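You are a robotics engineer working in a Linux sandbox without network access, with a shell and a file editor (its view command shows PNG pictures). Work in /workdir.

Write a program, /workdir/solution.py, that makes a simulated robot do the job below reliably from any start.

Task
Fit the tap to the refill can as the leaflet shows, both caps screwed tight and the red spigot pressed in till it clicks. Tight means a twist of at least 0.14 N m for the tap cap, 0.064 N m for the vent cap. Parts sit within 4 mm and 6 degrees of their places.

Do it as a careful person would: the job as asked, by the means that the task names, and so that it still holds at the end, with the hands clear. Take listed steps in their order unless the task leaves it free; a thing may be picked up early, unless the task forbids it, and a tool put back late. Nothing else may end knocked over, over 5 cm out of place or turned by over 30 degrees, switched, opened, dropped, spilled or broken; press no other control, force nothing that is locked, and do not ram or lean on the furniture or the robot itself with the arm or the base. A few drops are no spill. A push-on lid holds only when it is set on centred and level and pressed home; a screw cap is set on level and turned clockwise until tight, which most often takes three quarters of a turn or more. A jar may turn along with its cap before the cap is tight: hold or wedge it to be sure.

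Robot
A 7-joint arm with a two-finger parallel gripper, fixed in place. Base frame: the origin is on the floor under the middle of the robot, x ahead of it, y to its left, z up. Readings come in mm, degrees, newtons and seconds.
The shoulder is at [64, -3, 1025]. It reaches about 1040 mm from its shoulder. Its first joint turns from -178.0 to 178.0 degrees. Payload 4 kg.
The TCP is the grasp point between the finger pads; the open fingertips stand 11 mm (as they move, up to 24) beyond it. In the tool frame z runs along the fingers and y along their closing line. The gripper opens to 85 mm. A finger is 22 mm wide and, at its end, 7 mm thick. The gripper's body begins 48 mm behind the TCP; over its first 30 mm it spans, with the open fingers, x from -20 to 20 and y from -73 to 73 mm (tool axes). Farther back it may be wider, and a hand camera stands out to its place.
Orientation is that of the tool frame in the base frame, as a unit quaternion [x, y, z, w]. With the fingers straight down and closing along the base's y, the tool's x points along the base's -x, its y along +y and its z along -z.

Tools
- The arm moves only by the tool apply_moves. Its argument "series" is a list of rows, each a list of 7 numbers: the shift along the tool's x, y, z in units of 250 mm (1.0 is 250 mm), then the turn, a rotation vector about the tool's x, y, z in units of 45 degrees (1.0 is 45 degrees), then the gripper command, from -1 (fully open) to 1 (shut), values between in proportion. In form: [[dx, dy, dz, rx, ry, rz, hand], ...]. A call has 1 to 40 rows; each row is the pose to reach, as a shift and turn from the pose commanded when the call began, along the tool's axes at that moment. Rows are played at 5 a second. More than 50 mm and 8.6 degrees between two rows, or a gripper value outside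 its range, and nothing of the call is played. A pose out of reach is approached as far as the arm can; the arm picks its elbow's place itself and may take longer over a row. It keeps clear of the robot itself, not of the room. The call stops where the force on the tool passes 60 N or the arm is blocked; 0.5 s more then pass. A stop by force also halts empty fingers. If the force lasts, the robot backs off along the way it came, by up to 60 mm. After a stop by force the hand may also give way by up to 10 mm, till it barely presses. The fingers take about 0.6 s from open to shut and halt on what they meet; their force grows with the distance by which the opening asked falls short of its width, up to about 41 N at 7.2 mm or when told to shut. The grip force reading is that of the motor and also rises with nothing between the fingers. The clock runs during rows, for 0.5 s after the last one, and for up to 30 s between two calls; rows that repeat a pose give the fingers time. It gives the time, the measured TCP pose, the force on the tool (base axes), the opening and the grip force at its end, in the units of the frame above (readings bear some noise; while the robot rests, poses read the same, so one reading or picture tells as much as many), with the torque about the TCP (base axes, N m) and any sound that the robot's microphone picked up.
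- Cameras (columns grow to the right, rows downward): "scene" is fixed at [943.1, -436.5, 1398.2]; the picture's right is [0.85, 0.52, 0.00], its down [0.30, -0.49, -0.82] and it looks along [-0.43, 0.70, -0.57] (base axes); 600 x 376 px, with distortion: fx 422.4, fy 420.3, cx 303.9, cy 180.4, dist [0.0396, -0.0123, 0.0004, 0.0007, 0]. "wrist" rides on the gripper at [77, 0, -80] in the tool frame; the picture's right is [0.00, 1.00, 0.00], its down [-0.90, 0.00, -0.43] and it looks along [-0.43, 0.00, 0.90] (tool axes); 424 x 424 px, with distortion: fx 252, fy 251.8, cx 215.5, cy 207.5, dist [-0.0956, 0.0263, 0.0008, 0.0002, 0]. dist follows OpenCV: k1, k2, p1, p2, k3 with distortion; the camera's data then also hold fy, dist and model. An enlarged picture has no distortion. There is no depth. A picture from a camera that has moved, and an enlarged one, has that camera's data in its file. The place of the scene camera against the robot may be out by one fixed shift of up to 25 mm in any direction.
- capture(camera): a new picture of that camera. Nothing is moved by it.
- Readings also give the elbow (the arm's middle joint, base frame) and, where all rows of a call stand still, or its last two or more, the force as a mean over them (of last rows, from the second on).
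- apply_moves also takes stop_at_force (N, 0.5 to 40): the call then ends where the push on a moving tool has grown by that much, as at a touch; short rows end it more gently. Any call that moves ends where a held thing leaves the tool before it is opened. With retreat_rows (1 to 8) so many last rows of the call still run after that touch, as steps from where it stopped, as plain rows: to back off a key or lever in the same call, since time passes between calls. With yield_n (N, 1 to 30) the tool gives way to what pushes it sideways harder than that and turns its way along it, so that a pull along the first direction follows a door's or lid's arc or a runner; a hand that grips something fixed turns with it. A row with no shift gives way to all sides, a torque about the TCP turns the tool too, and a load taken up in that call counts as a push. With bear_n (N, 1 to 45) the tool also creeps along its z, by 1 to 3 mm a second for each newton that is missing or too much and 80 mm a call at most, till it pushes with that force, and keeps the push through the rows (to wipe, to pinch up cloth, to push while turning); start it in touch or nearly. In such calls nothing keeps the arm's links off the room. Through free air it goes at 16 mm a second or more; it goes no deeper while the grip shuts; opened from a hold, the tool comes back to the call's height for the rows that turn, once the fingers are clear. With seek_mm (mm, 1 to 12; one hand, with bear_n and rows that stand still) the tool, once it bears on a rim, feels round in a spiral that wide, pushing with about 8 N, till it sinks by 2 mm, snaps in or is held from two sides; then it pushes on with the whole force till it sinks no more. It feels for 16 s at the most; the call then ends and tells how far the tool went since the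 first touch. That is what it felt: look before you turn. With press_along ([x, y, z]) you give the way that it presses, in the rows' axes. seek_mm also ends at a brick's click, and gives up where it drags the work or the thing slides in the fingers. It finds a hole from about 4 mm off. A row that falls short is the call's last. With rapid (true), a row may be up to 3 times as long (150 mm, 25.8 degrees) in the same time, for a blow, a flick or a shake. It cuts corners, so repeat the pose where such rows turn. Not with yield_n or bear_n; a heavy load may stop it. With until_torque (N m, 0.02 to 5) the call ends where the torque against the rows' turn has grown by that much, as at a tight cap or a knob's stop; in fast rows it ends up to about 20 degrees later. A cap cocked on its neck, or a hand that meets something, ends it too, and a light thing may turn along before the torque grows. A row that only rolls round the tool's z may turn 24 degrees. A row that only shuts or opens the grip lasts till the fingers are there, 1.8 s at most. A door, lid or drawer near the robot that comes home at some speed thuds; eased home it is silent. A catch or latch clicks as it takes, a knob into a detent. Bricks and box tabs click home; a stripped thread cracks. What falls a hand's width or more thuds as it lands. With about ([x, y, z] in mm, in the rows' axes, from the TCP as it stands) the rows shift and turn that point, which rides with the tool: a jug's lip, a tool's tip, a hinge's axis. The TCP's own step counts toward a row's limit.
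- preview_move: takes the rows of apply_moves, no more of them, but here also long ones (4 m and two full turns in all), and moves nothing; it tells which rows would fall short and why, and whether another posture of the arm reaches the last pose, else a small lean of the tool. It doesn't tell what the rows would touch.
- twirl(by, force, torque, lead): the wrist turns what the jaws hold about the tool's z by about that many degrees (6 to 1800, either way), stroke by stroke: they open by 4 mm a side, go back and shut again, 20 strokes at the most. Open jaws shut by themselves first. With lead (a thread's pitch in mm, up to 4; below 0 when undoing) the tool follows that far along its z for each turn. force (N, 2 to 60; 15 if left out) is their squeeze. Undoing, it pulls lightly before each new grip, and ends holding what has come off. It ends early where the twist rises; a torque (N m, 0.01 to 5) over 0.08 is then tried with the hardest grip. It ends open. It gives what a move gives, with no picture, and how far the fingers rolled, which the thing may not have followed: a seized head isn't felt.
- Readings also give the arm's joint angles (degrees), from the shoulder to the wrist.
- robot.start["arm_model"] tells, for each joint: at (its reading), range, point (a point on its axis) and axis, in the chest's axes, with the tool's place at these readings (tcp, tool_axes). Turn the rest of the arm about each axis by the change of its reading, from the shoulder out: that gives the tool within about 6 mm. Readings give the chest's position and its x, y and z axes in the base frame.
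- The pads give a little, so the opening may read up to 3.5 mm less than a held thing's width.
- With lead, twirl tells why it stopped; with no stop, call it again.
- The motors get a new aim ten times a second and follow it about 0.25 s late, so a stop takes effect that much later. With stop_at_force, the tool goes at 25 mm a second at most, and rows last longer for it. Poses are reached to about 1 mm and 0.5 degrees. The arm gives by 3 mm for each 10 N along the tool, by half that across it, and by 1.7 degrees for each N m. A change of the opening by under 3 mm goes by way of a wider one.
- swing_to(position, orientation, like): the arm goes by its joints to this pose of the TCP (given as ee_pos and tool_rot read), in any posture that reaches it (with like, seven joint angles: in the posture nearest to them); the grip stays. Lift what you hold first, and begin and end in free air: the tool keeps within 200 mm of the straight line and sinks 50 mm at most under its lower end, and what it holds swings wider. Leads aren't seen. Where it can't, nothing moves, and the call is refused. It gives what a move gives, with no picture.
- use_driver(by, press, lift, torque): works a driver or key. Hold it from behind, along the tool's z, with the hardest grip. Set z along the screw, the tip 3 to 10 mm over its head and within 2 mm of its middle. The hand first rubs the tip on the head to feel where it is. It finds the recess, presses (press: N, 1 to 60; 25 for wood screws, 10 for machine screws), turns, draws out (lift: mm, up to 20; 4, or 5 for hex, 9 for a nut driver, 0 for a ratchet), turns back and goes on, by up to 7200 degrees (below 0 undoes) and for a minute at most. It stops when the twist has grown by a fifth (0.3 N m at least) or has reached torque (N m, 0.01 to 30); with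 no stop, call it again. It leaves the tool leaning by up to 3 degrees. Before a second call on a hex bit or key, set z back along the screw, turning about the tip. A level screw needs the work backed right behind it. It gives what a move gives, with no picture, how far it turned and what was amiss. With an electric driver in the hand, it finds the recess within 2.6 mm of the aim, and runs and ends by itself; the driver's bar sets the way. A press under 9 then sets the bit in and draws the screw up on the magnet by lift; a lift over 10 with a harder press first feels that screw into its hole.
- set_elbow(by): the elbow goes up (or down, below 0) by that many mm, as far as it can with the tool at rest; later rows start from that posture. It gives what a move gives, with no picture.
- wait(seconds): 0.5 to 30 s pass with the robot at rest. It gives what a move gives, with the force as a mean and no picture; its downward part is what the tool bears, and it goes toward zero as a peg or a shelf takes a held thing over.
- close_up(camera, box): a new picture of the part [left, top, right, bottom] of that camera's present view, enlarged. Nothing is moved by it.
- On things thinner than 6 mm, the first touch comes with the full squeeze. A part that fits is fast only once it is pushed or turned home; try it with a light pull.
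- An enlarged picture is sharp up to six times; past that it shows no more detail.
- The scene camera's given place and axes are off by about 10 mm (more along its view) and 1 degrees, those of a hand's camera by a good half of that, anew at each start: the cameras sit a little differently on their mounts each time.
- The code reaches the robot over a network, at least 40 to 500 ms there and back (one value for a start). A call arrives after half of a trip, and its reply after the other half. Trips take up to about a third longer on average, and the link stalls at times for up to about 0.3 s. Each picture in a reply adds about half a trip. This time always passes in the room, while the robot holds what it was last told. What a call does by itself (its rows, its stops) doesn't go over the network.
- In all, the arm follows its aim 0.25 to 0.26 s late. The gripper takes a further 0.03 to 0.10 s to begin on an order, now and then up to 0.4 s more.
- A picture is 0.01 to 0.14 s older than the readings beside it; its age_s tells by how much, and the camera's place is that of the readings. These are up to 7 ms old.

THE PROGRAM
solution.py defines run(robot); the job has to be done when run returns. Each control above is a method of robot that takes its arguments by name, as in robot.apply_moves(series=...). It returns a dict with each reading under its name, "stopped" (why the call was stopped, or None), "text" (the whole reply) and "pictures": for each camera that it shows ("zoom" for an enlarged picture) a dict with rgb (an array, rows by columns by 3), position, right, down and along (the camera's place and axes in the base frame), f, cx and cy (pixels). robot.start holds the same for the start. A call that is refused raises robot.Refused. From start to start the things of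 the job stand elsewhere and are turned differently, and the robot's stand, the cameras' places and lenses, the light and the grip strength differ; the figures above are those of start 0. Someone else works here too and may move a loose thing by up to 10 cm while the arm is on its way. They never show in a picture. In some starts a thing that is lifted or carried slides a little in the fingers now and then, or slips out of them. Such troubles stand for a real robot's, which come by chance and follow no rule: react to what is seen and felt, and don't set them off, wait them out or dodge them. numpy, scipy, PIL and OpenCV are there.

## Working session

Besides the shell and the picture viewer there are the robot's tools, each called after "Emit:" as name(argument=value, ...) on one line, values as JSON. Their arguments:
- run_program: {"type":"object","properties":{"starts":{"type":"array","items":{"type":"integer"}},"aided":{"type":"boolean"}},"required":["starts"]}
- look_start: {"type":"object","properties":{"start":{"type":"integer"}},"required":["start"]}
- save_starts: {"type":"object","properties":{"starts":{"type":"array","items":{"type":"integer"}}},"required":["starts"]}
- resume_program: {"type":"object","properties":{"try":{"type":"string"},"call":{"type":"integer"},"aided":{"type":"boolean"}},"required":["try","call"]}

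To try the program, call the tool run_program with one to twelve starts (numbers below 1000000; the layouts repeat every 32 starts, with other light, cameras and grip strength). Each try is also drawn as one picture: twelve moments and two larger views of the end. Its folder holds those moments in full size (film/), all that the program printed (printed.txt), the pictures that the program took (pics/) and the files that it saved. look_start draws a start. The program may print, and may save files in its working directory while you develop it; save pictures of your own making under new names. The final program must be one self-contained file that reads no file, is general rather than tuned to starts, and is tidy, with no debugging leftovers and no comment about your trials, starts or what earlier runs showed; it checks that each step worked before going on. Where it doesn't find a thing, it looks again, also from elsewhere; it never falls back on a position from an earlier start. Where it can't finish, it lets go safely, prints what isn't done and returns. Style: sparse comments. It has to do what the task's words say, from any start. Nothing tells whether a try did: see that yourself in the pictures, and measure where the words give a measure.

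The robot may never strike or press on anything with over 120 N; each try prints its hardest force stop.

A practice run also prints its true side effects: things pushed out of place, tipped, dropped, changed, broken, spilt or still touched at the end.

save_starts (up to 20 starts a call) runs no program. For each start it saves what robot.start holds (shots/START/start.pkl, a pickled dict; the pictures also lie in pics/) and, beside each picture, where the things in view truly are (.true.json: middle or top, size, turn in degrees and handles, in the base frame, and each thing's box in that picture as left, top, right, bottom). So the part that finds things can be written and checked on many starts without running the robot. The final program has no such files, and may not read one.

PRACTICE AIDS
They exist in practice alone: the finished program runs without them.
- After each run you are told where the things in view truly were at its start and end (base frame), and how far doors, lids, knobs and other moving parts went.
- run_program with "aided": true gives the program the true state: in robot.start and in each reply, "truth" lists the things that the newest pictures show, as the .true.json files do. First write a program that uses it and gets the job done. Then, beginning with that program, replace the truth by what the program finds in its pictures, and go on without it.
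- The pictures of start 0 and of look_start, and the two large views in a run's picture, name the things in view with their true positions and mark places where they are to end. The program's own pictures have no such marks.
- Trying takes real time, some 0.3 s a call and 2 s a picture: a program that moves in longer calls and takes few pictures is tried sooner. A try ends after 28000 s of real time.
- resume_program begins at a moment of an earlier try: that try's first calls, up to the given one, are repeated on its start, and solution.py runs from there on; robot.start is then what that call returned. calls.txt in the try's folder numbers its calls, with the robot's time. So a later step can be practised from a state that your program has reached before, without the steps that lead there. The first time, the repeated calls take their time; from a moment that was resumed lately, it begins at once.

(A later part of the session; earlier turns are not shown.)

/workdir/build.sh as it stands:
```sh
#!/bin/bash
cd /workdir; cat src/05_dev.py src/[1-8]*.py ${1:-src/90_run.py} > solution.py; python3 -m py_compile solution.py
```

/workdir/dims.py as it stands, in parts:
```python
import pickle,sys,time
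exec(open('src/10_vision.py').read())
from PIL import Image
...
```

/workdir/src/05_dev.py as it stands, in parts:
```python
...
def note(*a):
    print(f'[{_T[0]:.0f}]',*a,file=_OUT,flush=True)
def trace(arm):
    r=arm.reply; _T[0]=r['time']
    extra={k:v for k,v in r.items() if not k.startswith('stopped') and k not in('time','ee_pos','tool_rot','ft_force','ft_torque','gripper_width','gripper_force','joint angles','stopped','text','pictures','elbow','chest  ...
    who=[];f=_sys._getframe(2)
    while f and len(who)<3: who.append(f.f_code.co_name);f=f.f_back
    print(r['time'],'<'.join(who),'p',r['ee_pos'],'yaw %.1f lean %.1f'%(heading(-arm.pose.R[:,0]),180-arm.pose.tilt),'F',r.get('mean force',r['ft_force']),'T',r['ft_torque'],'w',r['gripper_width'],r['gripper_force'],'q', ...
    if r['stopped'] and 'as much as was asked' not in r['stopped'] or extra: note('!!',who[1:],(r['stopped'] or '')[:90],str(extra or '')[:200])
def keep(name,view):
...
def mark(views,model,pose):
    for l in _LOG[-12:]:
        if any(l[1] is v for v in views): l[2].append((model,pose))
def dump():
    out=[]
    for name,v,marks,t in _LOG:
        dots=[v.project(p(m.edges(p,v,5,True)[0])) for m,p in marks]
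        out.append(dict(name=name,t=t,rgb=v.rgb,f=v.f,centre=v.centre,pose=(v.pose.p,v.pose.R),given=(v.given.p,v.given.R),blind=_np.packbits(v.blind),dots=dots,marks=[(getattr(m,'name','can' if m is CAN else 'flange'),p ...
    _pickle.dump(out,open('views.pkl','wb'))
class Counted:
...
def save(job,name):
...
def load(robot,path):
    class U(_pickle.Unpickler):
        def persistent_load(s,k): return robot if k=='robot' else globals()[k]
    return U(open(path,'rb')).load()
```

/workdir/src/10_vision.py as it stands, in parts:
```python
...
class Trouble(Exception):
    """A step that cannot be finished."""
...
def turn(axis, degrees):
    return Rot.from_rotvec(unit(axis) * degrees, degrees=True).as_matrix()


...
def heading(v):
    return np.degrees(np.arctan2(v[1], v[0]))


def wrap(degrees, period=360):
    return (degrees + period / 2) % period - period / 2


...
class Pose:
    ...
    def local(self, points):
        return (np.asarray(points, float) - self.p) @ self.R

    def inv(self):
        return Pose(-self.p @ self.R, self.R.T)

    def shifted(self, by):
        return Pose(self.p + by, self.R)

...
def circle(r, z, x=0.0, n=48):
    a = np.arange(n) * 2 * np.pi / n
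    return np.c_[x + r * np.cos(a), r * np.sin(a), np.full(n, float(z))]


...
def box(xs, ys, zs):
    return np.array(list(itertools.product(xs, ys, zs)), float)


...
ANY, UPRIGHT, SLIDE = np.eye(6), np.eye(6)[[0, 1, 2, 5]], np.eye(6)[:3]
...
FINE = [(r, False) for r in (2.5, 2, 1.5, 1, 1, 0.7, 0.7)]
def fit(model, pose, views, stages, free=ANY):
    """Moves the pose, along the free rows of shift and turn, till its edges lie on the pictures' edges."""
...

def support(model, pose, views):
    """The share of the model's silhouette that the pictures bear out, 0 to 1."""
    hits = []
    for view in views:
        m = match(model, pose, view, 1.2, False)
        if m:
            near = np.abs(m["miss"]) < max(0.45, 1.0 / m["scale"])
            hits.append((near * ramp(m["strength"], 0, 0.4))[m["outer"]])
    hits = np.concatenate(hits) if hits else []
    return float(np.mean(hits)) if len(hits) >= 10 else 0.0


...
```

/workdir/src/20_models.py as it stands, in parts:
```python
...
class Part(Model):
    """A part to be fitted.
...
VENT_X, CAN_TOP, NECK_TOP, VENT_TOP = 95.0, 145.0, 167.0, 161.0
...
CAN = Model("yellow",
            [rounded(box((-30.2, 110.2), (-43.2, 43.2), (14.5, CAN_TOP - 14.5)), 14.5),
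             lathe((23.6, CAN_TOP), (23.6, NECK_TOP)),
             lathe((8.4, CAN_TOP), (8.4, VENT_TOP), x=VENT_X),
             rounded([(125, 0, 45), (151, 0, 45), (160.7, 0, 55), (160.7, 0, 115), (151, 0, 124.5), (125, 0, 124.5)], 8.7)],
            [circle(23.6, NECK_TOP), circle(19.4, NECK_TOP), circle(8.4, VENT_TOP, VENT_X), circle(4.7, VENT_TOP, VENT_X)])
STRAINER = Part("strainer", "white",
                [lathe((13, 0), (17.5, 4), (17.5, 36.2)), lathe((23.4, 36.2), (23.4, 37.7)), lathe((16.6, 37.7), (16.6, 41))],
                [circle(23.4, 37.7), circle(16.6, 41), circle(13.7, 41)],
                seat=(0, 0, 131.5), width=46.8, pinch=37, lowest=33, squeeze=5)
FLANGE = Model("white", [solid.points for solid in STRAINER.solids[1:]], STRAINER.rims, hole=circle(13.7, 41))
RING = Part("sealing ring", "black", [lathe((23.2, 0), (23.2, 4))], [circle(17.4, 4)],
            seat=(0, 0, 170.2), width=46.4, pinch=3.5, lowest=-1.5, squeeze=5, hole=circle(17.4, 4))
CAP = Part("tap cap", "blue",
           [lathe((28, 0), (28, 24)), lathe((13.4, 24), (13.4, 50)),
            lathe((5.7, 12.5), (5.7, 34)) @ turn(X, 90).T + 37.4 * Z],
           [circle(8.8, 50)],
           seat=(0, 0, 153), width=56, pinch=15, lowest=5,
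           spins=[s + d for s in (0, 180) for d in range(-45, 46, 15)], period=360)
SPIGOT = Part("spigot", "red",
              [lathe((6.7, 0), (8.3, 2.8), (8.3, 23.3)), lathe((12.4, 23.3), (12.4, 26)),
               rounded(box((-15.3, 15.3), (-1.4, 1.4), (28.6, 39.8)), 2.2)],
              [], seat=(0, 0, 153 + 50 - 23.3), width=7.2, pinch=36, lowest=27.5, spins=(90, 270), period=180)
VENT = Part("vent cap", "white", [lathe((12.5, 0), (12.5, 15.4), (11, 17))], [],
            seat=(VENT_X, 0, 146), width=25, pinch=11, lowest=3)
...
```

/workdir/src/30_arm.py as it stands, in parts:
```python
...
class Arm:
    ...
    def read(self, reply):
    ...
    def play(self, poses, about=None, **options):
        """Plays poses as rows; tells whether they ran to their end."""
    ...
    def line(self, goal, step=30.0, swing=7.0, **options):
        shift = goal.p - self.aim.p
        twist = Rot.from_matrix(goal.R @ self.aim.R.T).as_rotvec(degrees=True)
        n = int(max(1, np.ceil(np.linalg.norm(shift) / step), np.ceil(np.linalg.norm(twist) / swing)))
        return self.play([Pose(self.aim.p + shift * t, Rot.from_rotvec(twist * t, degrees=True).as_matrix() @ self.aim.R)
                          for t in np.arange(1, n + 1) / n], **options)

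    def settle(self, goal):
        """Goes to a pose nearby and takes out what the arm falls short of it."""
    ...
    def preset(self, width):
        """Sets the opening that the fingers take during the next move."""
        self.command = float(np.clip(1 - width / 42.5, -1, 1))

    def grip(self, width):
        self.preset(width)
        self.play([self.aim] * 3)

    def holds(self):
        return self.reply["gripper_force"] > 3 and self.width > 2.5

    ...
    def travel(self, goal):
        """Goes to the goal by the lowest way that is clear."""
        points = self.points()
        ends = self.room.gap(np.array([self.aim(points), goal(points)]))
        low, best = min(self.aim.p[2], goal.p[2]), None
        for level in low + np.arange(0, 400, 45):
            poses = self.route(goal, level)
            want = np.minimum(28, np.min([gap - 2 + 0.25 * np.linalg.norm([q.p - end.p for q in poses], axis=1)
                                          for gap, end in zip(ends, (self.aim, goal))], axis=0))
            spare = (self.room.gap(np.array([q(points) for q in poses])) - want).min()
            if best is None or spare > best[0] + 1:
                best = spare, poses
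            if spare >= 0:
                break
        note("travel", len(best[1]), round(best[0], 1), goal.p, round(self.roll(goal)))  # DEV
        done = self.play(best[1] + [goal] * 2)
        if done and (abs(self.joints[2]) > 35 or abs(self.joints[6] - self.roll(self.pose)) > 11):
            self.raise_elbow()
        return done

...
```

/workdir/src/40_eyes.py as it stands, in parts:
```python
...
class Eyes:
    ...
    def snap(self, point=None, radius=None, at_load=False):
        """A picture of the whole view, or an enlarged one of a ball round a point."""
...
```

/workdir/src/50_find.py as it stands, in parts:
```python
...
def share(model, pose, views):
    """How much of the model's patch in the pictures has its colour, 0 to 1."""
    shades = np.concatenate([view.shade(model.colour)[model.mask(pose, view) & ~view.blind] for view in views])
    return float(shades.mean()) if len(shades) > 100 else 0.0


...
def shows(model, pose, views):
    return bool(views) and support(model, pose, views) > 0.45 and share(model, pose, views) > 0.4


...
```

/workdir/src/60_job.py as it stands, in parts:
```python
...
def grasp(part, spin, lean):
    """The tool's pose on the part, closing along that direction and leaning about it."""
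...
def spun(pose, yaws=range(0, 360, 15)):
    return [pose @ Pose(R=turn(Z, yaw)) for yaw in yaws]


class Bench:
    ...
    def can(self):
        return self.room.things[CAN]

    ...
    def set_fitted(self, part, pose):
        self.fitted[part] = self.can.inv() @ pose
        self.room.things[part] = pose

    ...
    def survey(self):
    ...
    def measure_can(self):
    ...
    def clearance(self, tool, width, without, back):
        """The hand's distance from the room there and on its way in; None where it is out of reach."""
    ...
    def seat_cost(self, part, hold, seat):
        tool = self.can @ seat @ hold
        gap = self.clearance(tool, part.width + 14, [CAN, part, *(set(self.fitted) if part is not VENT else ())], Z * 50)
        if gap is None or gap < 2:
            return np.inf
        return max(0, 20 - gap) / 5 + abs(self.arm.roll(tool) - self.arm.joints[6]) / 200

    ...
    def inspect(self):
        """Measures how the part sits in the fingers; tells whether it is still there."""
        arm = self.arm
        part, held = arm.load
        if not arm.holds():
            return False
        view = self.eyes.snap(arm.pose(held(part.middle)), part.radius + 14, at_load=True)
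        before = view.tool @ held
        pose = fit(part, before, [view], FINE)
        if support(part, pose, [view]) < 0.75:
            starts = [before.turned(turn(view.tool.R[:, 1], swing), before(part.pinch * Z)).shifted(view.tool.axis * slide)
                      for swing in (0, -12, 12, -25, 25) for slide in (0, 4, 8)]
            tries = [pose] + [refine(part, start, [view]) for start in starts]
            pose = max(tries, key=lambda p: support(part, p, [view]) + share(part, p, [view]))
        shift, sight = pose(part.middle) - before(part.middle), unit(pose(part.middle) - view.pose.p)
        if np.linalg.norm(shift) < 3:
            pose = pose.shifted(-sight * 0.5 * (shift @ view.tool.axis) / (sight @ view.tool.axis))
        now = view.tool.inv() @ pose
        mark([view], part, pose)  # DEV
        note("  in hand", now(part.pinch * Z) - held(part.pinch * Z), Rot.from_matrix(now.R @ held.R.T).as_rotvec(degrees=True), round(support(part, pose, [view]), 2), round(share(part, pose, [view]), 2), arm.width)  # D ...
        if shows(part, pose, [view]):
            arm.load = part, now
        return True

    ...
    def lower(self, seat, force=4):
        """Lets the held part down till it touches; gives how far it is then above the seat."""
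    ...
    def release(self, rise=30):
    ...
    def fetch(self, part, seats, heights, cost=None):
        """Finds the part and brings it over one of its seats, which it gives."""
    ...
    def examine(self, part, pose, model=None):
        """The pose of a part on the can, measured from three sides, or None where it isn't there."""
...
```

View /workdir/v/m.png

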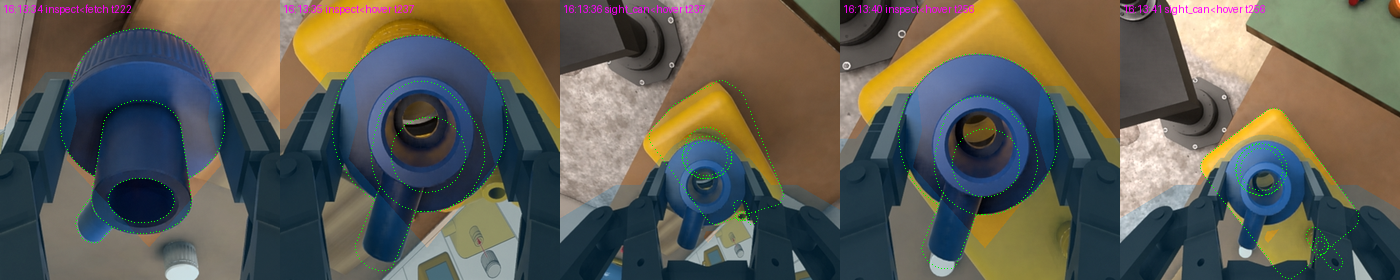

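```bash
cd /workdir
python3 - <<'E'
p='src/30_arm.py';s=open(p).read()
s=s[:s.index("        if done and (abs(self.joints[2])")]+'''        if done and abs(self.joints[2]) > 50:
            self.read(self.robot.set_elbow(by=250))
            self.aim = self.pose
        return done
'''
open(p,'w').write(s)
p='src/05_dev.py';s=open(p).read()
s=s.replace("    if r['stopped'] and","    if who[0]=='travel': extra=''\n    if r['stopped'] and")
open(p,'w').write(s)
p='src/10_vision.py';s=open(p).read()
s=s.replace('''def support(model, pose, views):
    """The share of the model's silhouette that''','''def support(model, pose, views, inner=False):
    """The share of the model's silhouette, or of all its edges, that''').replace('''[m["outer"]])''','''[m["outer"] | inner])''')
open(p,'w').write(s)
p='src/20_models.py';s=open(p).read()
s=s.replace("           [circle(8.8, 50)],","           [circle(8.8, 50), circle(13.4, 50)],").replace("seat=(0, 0, 170.2)","seat=(0, 0, 169.3)")
s=s.replace("for d in range(-45, 46, 15)","for d in range(-54, 55, 18)")
open(p,'w').write(s)
p='src/60_job.py';s=open(p).read()
s=s.replace("if support(part, pose, [view]) < 0.75:","if support(part, pose, [view], inner=True) < 0.7:")
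s=s.replace("pose = max(tries, key=lambda p: support(part, p, [view]) + share(part, p, [view]))","pose = max(tries, key=lambda p: support(part, p, [view], inner=True) + share(part, p, [view]))")
s=s.replace('''round(support(part, pose, [view]), 2), round(share(part, pose, [view]), 2), arm.width)''','''round(support(part, pose, [view]), 2), round(support(part, pose, [view], True), 2), round(share(part, pose, [view]), 2), arm.width)''')
s=s.replace("gap = self.clearance(tool, part.width + 14, [CAN, part,","gap = self.clearance(tool, part.width + (22 if part is CAP else 14), [CAN, part,")
open(p,'w').write(s)
E
cat > src/70_fit.py <<'E'


# ---------------------------------------------------------------- the job

class Job(Bench):
    def level_on_neck(self, direction, height, width):
        """The tool's pose over the big neck with its fingertips at that height, closing along about that heading."""
        middle = Part("", "", [box((-1, 1), (-1, 1), (-1, 1))], [], (0, 0, 0), width, height + 4, height)
        for lean, aside, half, side in itertools.product(self.LEANS[:5], (0, 20, -20, 45, -45, 90), (0, 180), (1, -1)):
            tool = Pose(self.can.p) @ grasp(middle, direction + aside + half, lean * side)
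            if (self.clearance(tool, 64, [CAN, *self.fitted], Z * 40) or 0) > 2:
                return tool
        raise Trouble("the neck is out of reach")

    def centre_on_neck(self, direction):
        """Closes the fingers lightly round the neck's rim, which lines up what lies on it."""
        arm, tool = self.arm, self.level_on_neck(direction, NECK_TOP - 3, 47)
        arm.preset(62)
        arm.travel(tool.shifted(Z * 25))
        arm.settle(tool.shifted(Z * 25))
        if arm.line(tool, step=5, stop_at_force=4):
            arm.grip(44)
            note("  centred", arm.width, arm.force)  # DEV
            arm.grip(62)
        arm.line(tool.shifted(Z * 25), step=15)

    def pat_ring(self, direction):
        arm, tool = self.arm, self.level_on_neck(direction, RING.seat.p[2] + RING.height, 36)
        arm.preset(36)
        arm.travel(tool.shifted(Z * 12))
        arm.line(tool.shifted(-3 * Z), step=2, stop_at_force=5)
        note("  patted", arm.pose.p - tool.p, arm.force)  # DEV
        arm.line(tool.shifted(Z * 25), step=15)

    def fit_strainer(self):
        for _ in range(4):
            seat = self.fetch(STRAINER, spun(STRAINER.seat), [46])
            self.lower(seat)
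            self.release()
            for _ in range(3):
                place = self.examine(STRAINER, self.can @ STRAINER.seat, FLANGE)
                if place is None or place.tilt > 3 or abs(place.p[2] - STRAINER.seat.p[2]) > 1.5:
                    break
                off = place(Z * STRAINER.pinch)[:2]
                if np.linalg.norm(off) < 1.0:
                    return
                self.centre_on_neck(heading(off) + self.can.yaw)
        raise Trouble("the strainer does not sit in the neck")

    def fit_ring(self):
        for _ in range(4):
            collar = self.fitted[STRAINER](Z * STRAINER.height) * [1, 1, 0]
            seat = self.fetch(RING, spun(RING.seat.shifted(collar)), [12])
            self.lower(seat)
            self.release()
            for _ in range(4):
                place = self.examine(RING, self.can @ seat)
                if place is None:
                    break
                if place.tilt < 2 and place.p[2] < RING.seat.p[2] + 0.9:
                    return
                direction = heading(self.can.R @ place.axis)
                self.centre_on_neck(direction)
                self.pat_ring(direction)
        raise Trouble("the sealing ring does not sit on the strainer")

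    def turn_cost(self, part, hold, seat):
        return max(self.seat_cost(part, hold, s) for s in spun(seat, (0, -30, -60)))

    def free_turn(self, part, hold, place):
        """How far the hand can turn a cap clockwise from that place."""
        return next((by - 5 for by in range(5, 330, 5) if self.seat_cost(part, hold, spun(place, [-by])[0]) == np.inf), 325)

    def twist(self, axis):
        """The torque that the hand puts on a cap, clockwise."""
        arm = self.arm
        return arm.torque[2] + np.cross(arm.pose.p - axis, arm.force)[2] / 1000

    def roll_cap(self, by, step, press, **options):
        """Turns the held cap clockwise while bearing on it; gives how far it went."""
        arm, start = self.arm, self.arm.pose
        n = int(np.ceil(by / step))
        for first in range(0, n, 38):
            axis = (arm.aim @ arm.load[1]).p
            steps = np.arange(1, min(n - first, 38) + 1) * by / n
            poses = [arm.aim.turned(turn(Z, -a), axis) for a in (*steps, steps[-1])]
            if not arm.play(poses, bear_n=press, press_along=(-Z @ arm.aim.R).tolist(), **options):
                break
        went = (heading(start.R[:, 1]) - heading(arm.pose.R[:, 1]) + 15) % 360 - 15
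        place = self.can.inv() @ arm.pose @ arm.load[1]
        note("  rolled", round(went), "of", round(by), place.p, "yaw", round(place.yaw), "T", round(self.twist(self.can(place.p)), 2), arm.force, arm.width, "J", arm.joints[[2, 6]])  # DEV
        return went

    def regrip(self, part):
        """Lets go of a cap on its neck and takes it again where the hand can turn it farthest."""
        arm, opening = self.arm, part.width + (22 if part is CAP else 14)
        place = self.can.inv() @ arm.pose @ arm.load[1]
        place = Pose([*part.seat.p[:2], place.p[2]], turn(Z, place.yaw))
        self.set_fitted(part, self.can @ place)
        arm.grip(opening)
        arm.load = None
        best = 0, None
        for lean in (sign * lean for lean in self.LEANS[:6] for sign in ((1, -1) if lean else (1,))):
            fits = [self.seat_cost(part, grasp(part, spin, lean), place) < np.inf for spin in range(0, 360, 6)]
            for k in range(60):
                run = 6 * next((n for n in range(60) if not fits[k - n]), 55) - 6
                if (part is not CAP or abs(wrap(6 * k, 180)) <= 54) and min(run, 300) - 2 * abs(lean) > best[0]:
                    best = min(run, 300) - 2 * abs(lean), grasp(part, 6 * k, lean)
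            if best[0] > 100:
                break
        if best[1] is None:
            raise Trouble(f"the hand cannot turn the {part.name}")
        tool = self.can @ place @ best[1]
        above = Z * (part.height - part.lowest + 10)
        arm.line(arm.aim.shifted(above), step=20)
        arm.travel(tool.shifted(above))
        arm.settle(tool.shifted(above))
        view = self.eyes.snap((self.can @ place)(part.middle), part.radius + 14)
        seen = fit(part, self.can @ place, [view], [(3, False)] + FINE, UPRIGHT)
        mark([view], part, seen)  # DEV
        note("  regrip", round(best[0]), round(180 - tool.tilt), self.can.local(seen.p) - place.p, round(wrap(seen.yaw - self.can.yaw - place.yaw), 1), round(support(part, seen, [view]), 2))  # DEV
        if not shows(part, seen, [view]):
            return False
        arm.line(tool, step=8, stop_at_force=6)
        arm.grip(0)
        arm.load = part, arm.pose.inv() @ Pose(self.can(place.p), seen.R if part.period else self.can.R @ place.R)
        return arm.holds()

    def screw(self, part, seats, heights, limit):
        arm = self.arm
        seat = self.fetch(part, seats, heights, self.turn_cost)
        save(self, "held" + part.name[:3])  # DEV
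        self.lower(seat)
        arm.grip(0)
        turned = 0
        for _ in range(16):
            place = self.can.inv() @ arm.pose @ arm.load[1]
            turned += self.roll_cap(self.free_turn(part, arm.load[1].inv(), place), 4, 8, until_torque=limit)
            if arm.stopped:
                note("TURNED", turned)  # DEV
                return
            if not self.regrip(part):
                raise Trouble("regrip")
        raise Trouble(f"the {part.name} does not come tight")

    def fit_spigot(self):
        arm, cap = self.arm, self.fitted[CAP]
        seat = self.fetch(SPIGOT, spun(Pose([*cap.p[:2], cap.p[2] + 26.7]), (0, 180)), [32])
        save(self, "spigot")  # DEV
        self.lower(seat)
        for force in (6, 10, 15, 20, 25, 30, 38):
            arm.play([arm.aim] * 8, bear_n=force, press_along=(-Z @ arm.aim.R).tolist())
            note("  press", force, self.can.local((arm.pose @ arm.load[1]).p) - seat.p, arm.force, arm.heard)  # DEV
            if "click" in arm.heard:
                break
        self.release()
        self.examine(SPIGOT, self.can @ seat)
E
cat > e13.py <<'E'

def creep(job,step,n,limit,press):
    arm=job.arm;hi=0
    for k in range(n):
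        job.roll_cap(step,step/2,press);hi+=job.twist((arm.pose@arm.load[1]).p)>limit
        if hi>1 or 'crack' in arm.heard: break
def run(robot):
    job=Job(Counted(robot));arm=job.arm
    try:
        job.survey()
        job.fit_strainer();job.fit_ring()
        job.screw(CAP,spun(CAP.seat,[30]),[30],0.28)
        save(job,'captight')
        creep(job,4,8,0.55,18)
        job.release(60);job.fitted[CAP]=job.can.inv()@job.room.things[CAP]
        job.measure_can()
        job.examine(CAP,job.room.things[CAP])
        job.fit_spigot()
        job.screw(VENT,spun(VENT.seat),[85,22],0.14)
        save(job,'venttight')
        creep(job,4,20,0.9,10)
        job.release(70);job.examine(VENT,job.room.things[VENT])
    finally: dump()
E
./build.sh e13.py
```

```text
(no output)
```

Emit:
run_program(starts=[13,12])

```text
start 13: the program crashed; ended at 476 s after 215 calls; force stops 0; side effects: none; picture: runs/017_start13/film.png
truly, at the start (base frame, mm): refill can middle [361.0, 342.0, 823.0], turned 17.0 degrees; strainer cup middle [418.0, 190.0, 761.0], turned -153.0 degrees; sealing ring middle [518.0, 114.0, 764.0], turned -53.0 degrees; tap cap middle [649.0, 186.0, 775.0], turned -147.0 degrees; tap spigot middle [633.0, 22.0, 761.0], turned 30.0 degrees; vent cap middle [472.0, 242.0, 748.0], turned 25.0 degrees; tap leaflet middle [708.0, 340.0, 873.0], turned -45.0 degrees
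truly, at the end (base frame, mm): refill can middle [364.0, 338.0, 823.0], turned 11.0 degrees; tap cap middle [300.0, 322.0, 918.0], turned 8.0 degrees; tap spigot middle [712.0, 73.0, 752.0], turned -147.0 degrees; vent cap middle [472.0, 242.0, 748.0], turned 25.0 degrees; rinsed bottle middle [748.0, -86.0, 764.0], turned -45.0 degrees; rinsed bottle middle [790.0, -129.0, 764.0], turned -45.0 degrees; tap parts board middle [591.0, 117.0, 758.0], turned -53.0 degrees; bottle tray middle [812.0, -150.0, 747.0], turned -45.0 degrees; large peg star middle [909.0, 25.0, 771.0], turned -45.0 degrees; rinsed bottle middle [833.0, -171.0, 764.0], turned -45.0 degrees; rinsed bottle middle [875.0, -214.0, 764.0], turned -45.0 degrees; tap leaflet middle [708.0, 340.0, 873.0], turned -45.0 degrees; small peg star middle [1041.0, -72.0, 771.0], turned 0.0 degrees
Traceback (most recent call last):
  File "solution.py", line 1454, in run
    job.fit_spigot()
    ~~~~~~~~~~~~~~^^
  File "solution.py", line 1427, in fit_spigot
    seat = self.fetch(SPIGOT, spun(Pose([*cap.p[:2], cap.p[2] + 26.7]), (0, 180)), [32])
  File "solution.py", line 1257, in fetch
    raise Trouble("no grasp")
<run_path>.Trouble: no grasp

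start 12: the program ran to its end; ended at 586 s after 297 calls; force stops 0; side effects: none; picture: runs/017_start12/film.png
truly, at the start (base frame, mm): refill can middle [322.0, 441.0, 823.0], turned 165.0 degrees; strainer cup middle [413.0, 265.0, 761.0], turned 89.0 degrees; sealing ring middle [550.0, 137.0, 764.0], turned -40.0 degrees; tap cap middle [512.0, 319.0, 765.0], turned 66.0 degrees; tap spigot middle [482.0, 113.0, 761.0], turned -70.0 degrees; vent cap middle [638.0, 288.0, 753.0], turned 100.0 degrees; tap parts board middle [621.0, 157.0, 758.0], turned -40.0 degrees
truly, at the end (base frame, mm): refill can middle [324.0, 446.0, 823.0], turned 161.0 degrees; tap cap middle [388.0, 428.0, 918.0], turned 140.0 degrees; tap spigot middle [386.0, 425.0, 941.0], turned -17.0 degrees; vent cap middle [296.0, 456.0, 896.0], turned -74.0 degrees
```

```bash
cd /workdir && for d in runs/017*; do echo == $d; grep -v "travel\|candidate\|CAL\|board\|leaflet\|hover\|gripped\|recogn\|hollow\|in hand\|target" $d/notes.txt | cut -c1-130 | sed 's/  */ /g; s/ J .*//'; done
```

```text
== runs/017_start12
[26] can [384.63 423.43 740.68] 164.8 overlap 0.95
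[54] can [384.87 423.09 739.94] 164.68 sup [0.79, 0.98, 0.86]
[65] pick strainer lean 0 tool lean 0 roll 101
[88] lowered [ 0.01 -0.07 2.92] 0.2 [ 0.1 -0.2 1.6]
[102] examine strainer [ -0.55 0.03 131.22] tilt 0.5 yaw 0.1 0.94 0.98
[122] pick sealing ring lean 0 tool lean 2 roll 51
[145] lowered [ 0.66 -0.02 2.38] 0.4 [ 0.1 -0.4 1.9]
[157] examine sealing ring [ -0.18 -0.1 168.71] tilt 0.4 yaw -122.5 0.85 0.97
[170] pick tap cap lean 0 tool lean 0 roll -5
[195] SAVED heldtap call 100
[199] lowered [ 0.34 0.08 11.16] 0.8 [-0.6 0. 0.1]
[215] rolled 260 of 260 [ -0.2 0.45 160.46] yaw 129 T 0.03 [-1. -0.7 6.6] 53.9
[231] regrip 300 0 [0.49 0.78 0.57] -0.5 0.89
[253] rolled 305 of 305 [ -0.08 -0.19 156.16] yaw -176 T -0.0 [-2.4 -0.9 6.3] 57.1
[270] regrip 300 0 [0.13 0.66 0.75] 0.3 0.91
[286] !! ['roll_cap', 'screw'] stopped in row 12: the torque grew by the amount asked; the commanded pose is now the meas 
[286] rolled 195 of 310 [ -0.81 0.24 153.46] yaw -11 T -0.09 [ 0.7 1.6 -0.6] 53.9
[286] TURNED 759.5521910517843
[286] SAVED captight call 132
[287] rolled 3 of 4 [ -0.85 0.24 153.36] yaw -14 T 0.22 [-3. -3.6 18.8] 53.9
[288] rolled 4 of 4 [ -0.88 0.25 153.36] yaw -18 T 0.4 [-3.1 -4.2 19.4] 54.5
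[290] rolled 4 of 4 [ -0.96 -0.12 153.16] yaw -21 T 0.61 [-0.8 -2.3 16.9] 54.5
[291] rolled 4 of 4 [ -1.02 -1.57 152.96] yaw -25 T 0.58 [-1.8 -0.4 16.3] 54.5
[307] can [385.34 424.96 739.98] 161.43 sup [0.76, 0.97, 0.92]
[319] examine tap cap [ -0.43 -0.33 152.54] tilt 0.7 yaw -21.2 0.65 0.88
[337] pick spigot lean 0 tool lean 0 roll 94
[354] pick spigot lean 0 tool lean 1 roll 96
[386] can [385.42 424.72 740.52] 161.43 sup [0.73, 0.84, 0.88]
[391] SAVED spigot call 189
[396] !! ['line', 'lower'] stopped in row 13: the force on the tool changed by as much as was asked; the commanded po {'heard': 's
[396] lowered [ 0.99 -0.15 1.46] 0.5 [0.5 0.2 0.3]
[398] press 6 [ 0.91 -0.28 1.36] [-0.28 -0.47 5.31] snap
[400] press 10 [ 0.9 -0.26 1.36] [-0.78 -1.56 9.62] snap
[402] press 15 [ 0.81 -0.39 1.36] [-1.54 -2.55 14.53] snap
[404] press 20 [ 0.84 -0.58 1.26] [-2.44 -3.53 19.2 ] snap
[406] press 25 [ 0.84 -0.68 1.16] [-3.01 -3.77 24.36] snap
[408] press 30 [ 0.65 -0.82 1.17] [-4.06 -5.11 29.54] snap
[411] press 38 [ 0.46 -0.96 0.97] [-5.26 -6.55 36.72] snap
[426] examine spigot [ -0.44 -0.06 179.03] tilt 0.6 yaw 2.0 0.82 0.86
[438] pick vent cap lean 21 tool lean 10 roll -153
[469] SAVED heldven call 231
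[472] lowered [-0.37 -0.81 6.96] 2.3 [-0.4 0.5 0.1]
[480] rolled 100 of 100 [ 95.52 -1.44 151.35] yaw 4 T -0.02 [-0.2 -0.3 7.8] 24.5
[489] regrip 120 0 [ 0.13 -1.01 1.08] -4.2 0.98
[499] rolled 120 of 120 [ 95.53 -1.14 149.75] yaw -116 T -0.03 [-3. 0.4 7.6] 24.7
[514] regrip 120 0 [-0.4 -0.22 1.38] -1.6 1.0
[524] rolled 120 of 120 [ 94.68 -0.81 148.25] yaw 124 T -0.03 [-1.8 -1. 7.2] 25.1
[534] regrip 120 0 [-0.3 -0.64 1.4 ] -1.3 1.0
[544] !! ['roll_cap', 'screw'] stopped in row 30: the torque grew by the amount asked; the commanded pose is now the meas 
[544] rolled 113 of 120 [ 94.9 -0.98 146.66] yaw 11 T 0.03 [-0.3 0. -0.5] 24.8
[544] TURNED 452.5620637098416
[544] SAVED venttight call 268
[546] rolled 4 of 4 [ 94.91 -1.29 146.56] yaw 8 T 0.27 [-1.7 -3.5 11.6] 24.8
[547] rolled 4 of 4 [ 95.07 -1.43 146.25] yaw 4 T 0.29 [-0.5 -0.8 9.1] 24.4
[548] rolled 4 of 4 [ 94.97 -1.68 145.85] yaw 0 T 0.15 [-2.6 -0.7 9.3] 24.7
[549] rolled 4 of 4 [ 94.95 -1.74 145.55] yaw -4 T 0.29 [-0.7 -0.1 9.3] 24.7
[550] rolled 4 of 4 [ 95.12 -1.95 145.25] yaw -8 T 0.16 [-1.4 -0.8 10.6] 24.7
[552] rolled 4 of 4 [ 95.01 -2.04 144.95] yaw -12 T 0.13 [ 0.2 -0.9 10. ] 24.7
[553] rolled 4 of 4 [ 94.56 -1.85 144.55] yaw -17 T 0.1 [-1.9 -0.4 9.1] 24.7
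[554] rolled 4 of 4 [ 94.57 -1.85 144.15] yaw -20 T -0.02 [0.2 0.4 9.8] 24.2
[555] rolled 4 of 4 [ 94.26 -2.11 143.95] yaw -24 T 0.18 [ 0. -0.4 9.7] 24.0
[556] rolled 4 of 4 [ 94.2 -2.25 143.75] yaw -28 T 0.33 [-0.1 -0.6 10.8] 24.5
[557] rolled 4 of 4 [ 94.35 -2.51 143.25] yaw -32 T 0.25 [0.7 0.3 9.8] 24.5
[559] rolled 4 of 4 [ 94.19 -2.49 142.96] yaw -36 T 0.35 [ 0.4 0.2 10.2] 25.0
[560] rolled 4 of 4 [ 94.03 -2.29 142.76] yaw -40 T 0.09 [1.1 0. 9.3] 25.0
[561] rolled 4 of 4 [ 94. -2.1 142.46] yaw -44 T 0.11 [ 1.1 -0.7 9.7] 25.0
[562] rolled 4 of 4 [ 93.68 -2.13 141.86] yaw -48 T 0.11 [ 1.3 0.1 10. ] 25.0
[563] rolled 4 of 4 [ 93.65 -2.06 141.55] yaw -53 T -0.0 [ 1. -0.5 9. ] 25.0
[564] rolled 4 of 4 [ 93.67 -1.67 141.35] yaw -56 T 0.19 [ 2. -0.5 9. ] 24.3
[566] rolled 4 of 4 [ 94.06 -1.23 141.25] yaw -60 T 0.15 [ 1. -2. 10.7] 24.3
[567] rolled 4 of 4 [ 93.88 -1.4 141.26] yaw -64 T 0.4 [ 1.2 -1.9 7.6] 24.3
[568] rolled 4 of 4 [ 94.12 -0.99 141.25] yaw -68 T 0.36 [ 0.9 -1.9 9.4] 24.3
[586] examine vent cap [ 94.78 -0.64 147.35] tilt 0.9 yaw -66.0 0.96 0.81
== runs/017_start13
[31] can [298.86 323.45 739.83] 16.7 overlap 0.81
[61] can [298.57 323.68 739.39] 16.67 sup [0.77, 0.73, 0.8]
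[72] pick strainer lean 0 tool lean 1 roll 125
[100] lowered [ 0.52 -0.42 4.16] 0.3 [0.5 0.4 0.2]
[113] examine strainer [ 1.32 0.33 131.89] tilt 0.9 yaw 0.8 0.97 0.95
[126] pick sealing ring lean 0 tool lean 1 roll 59
[150] lowered [0.53 0.03 0.8 ] 1.0 [0.2 0.1 0.8]
[166] examine sealing ring [ 0.64 0.45 169.41] tilt 0.9 yaw 30.1 1.0 0.96
[190] pick tap cap lean 0 tool lean 1 roll -21
[221] SAVED heldtap call 108
[224] lowered [-1.03 0.4 11.66] 0.1 [-0.1 -0.5 0. ]
[242] rolled 295 of 295 [ -0.32 -0.83 160.26] yaw 96 T 0.02 [ 0.2 -1.4 6.4] 54.3
[260] regrip 300 0 [-0.71 -0.43 0.57] -0.3 0.93
[283] rolled 305 of 305 [ 0.21 0.06 156.17] yaw 150 T -0.06 [-2.4 0.9 6.5] 56.9
[300] regrip 300 0 [-0.72 -0.33 -0.14] -0.1 0.92
[313] !! ['roll_cap', 'screw'] stopped in row 39: the torque grew by the amount asked; the commanded pose is now the meas 
[313] rolled 150 of 305 [ -0.25 -0.26 153.97] yaw 0 T -0.03 [-0.8 -1. 2.3] 54.9
[313] TURNED 749.4507528568953
[313] SAVED captight call 139
[314] rolled 3 of 4 [ -0.16 -0.11 153.87] yaw -2 T 0.52 [-3.1 -5.6 20. ] 54.9
[316] rolled 4 of 4 [ 0.88 2.14 153.26] yaw -6 T 0.68 [-0.8 1.7 17.1] 54.9
[317] rolled 4 of 4 [ 1.74 2. 153.17] yaw -10 T 0.76 [-0.4 0.5 16.1] 54.9
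[332] can [300.04 325.5 737.61] 14.33 sup [0.31, 0.31, 0.28]
[342] can [300.21 325.62 739.5 ] 10.9 overlap 0.7
[354] can [300.51 325.95 740.05] 10.85 sup [0.82, 0.92, 0.82]
[367] examine tap cap [ -0.13 0.41 152.43] tilt 0.7 yaw -3.4 0.71 0.79
[384] pick spigot lean 0 tool lean 1 roll 27
```

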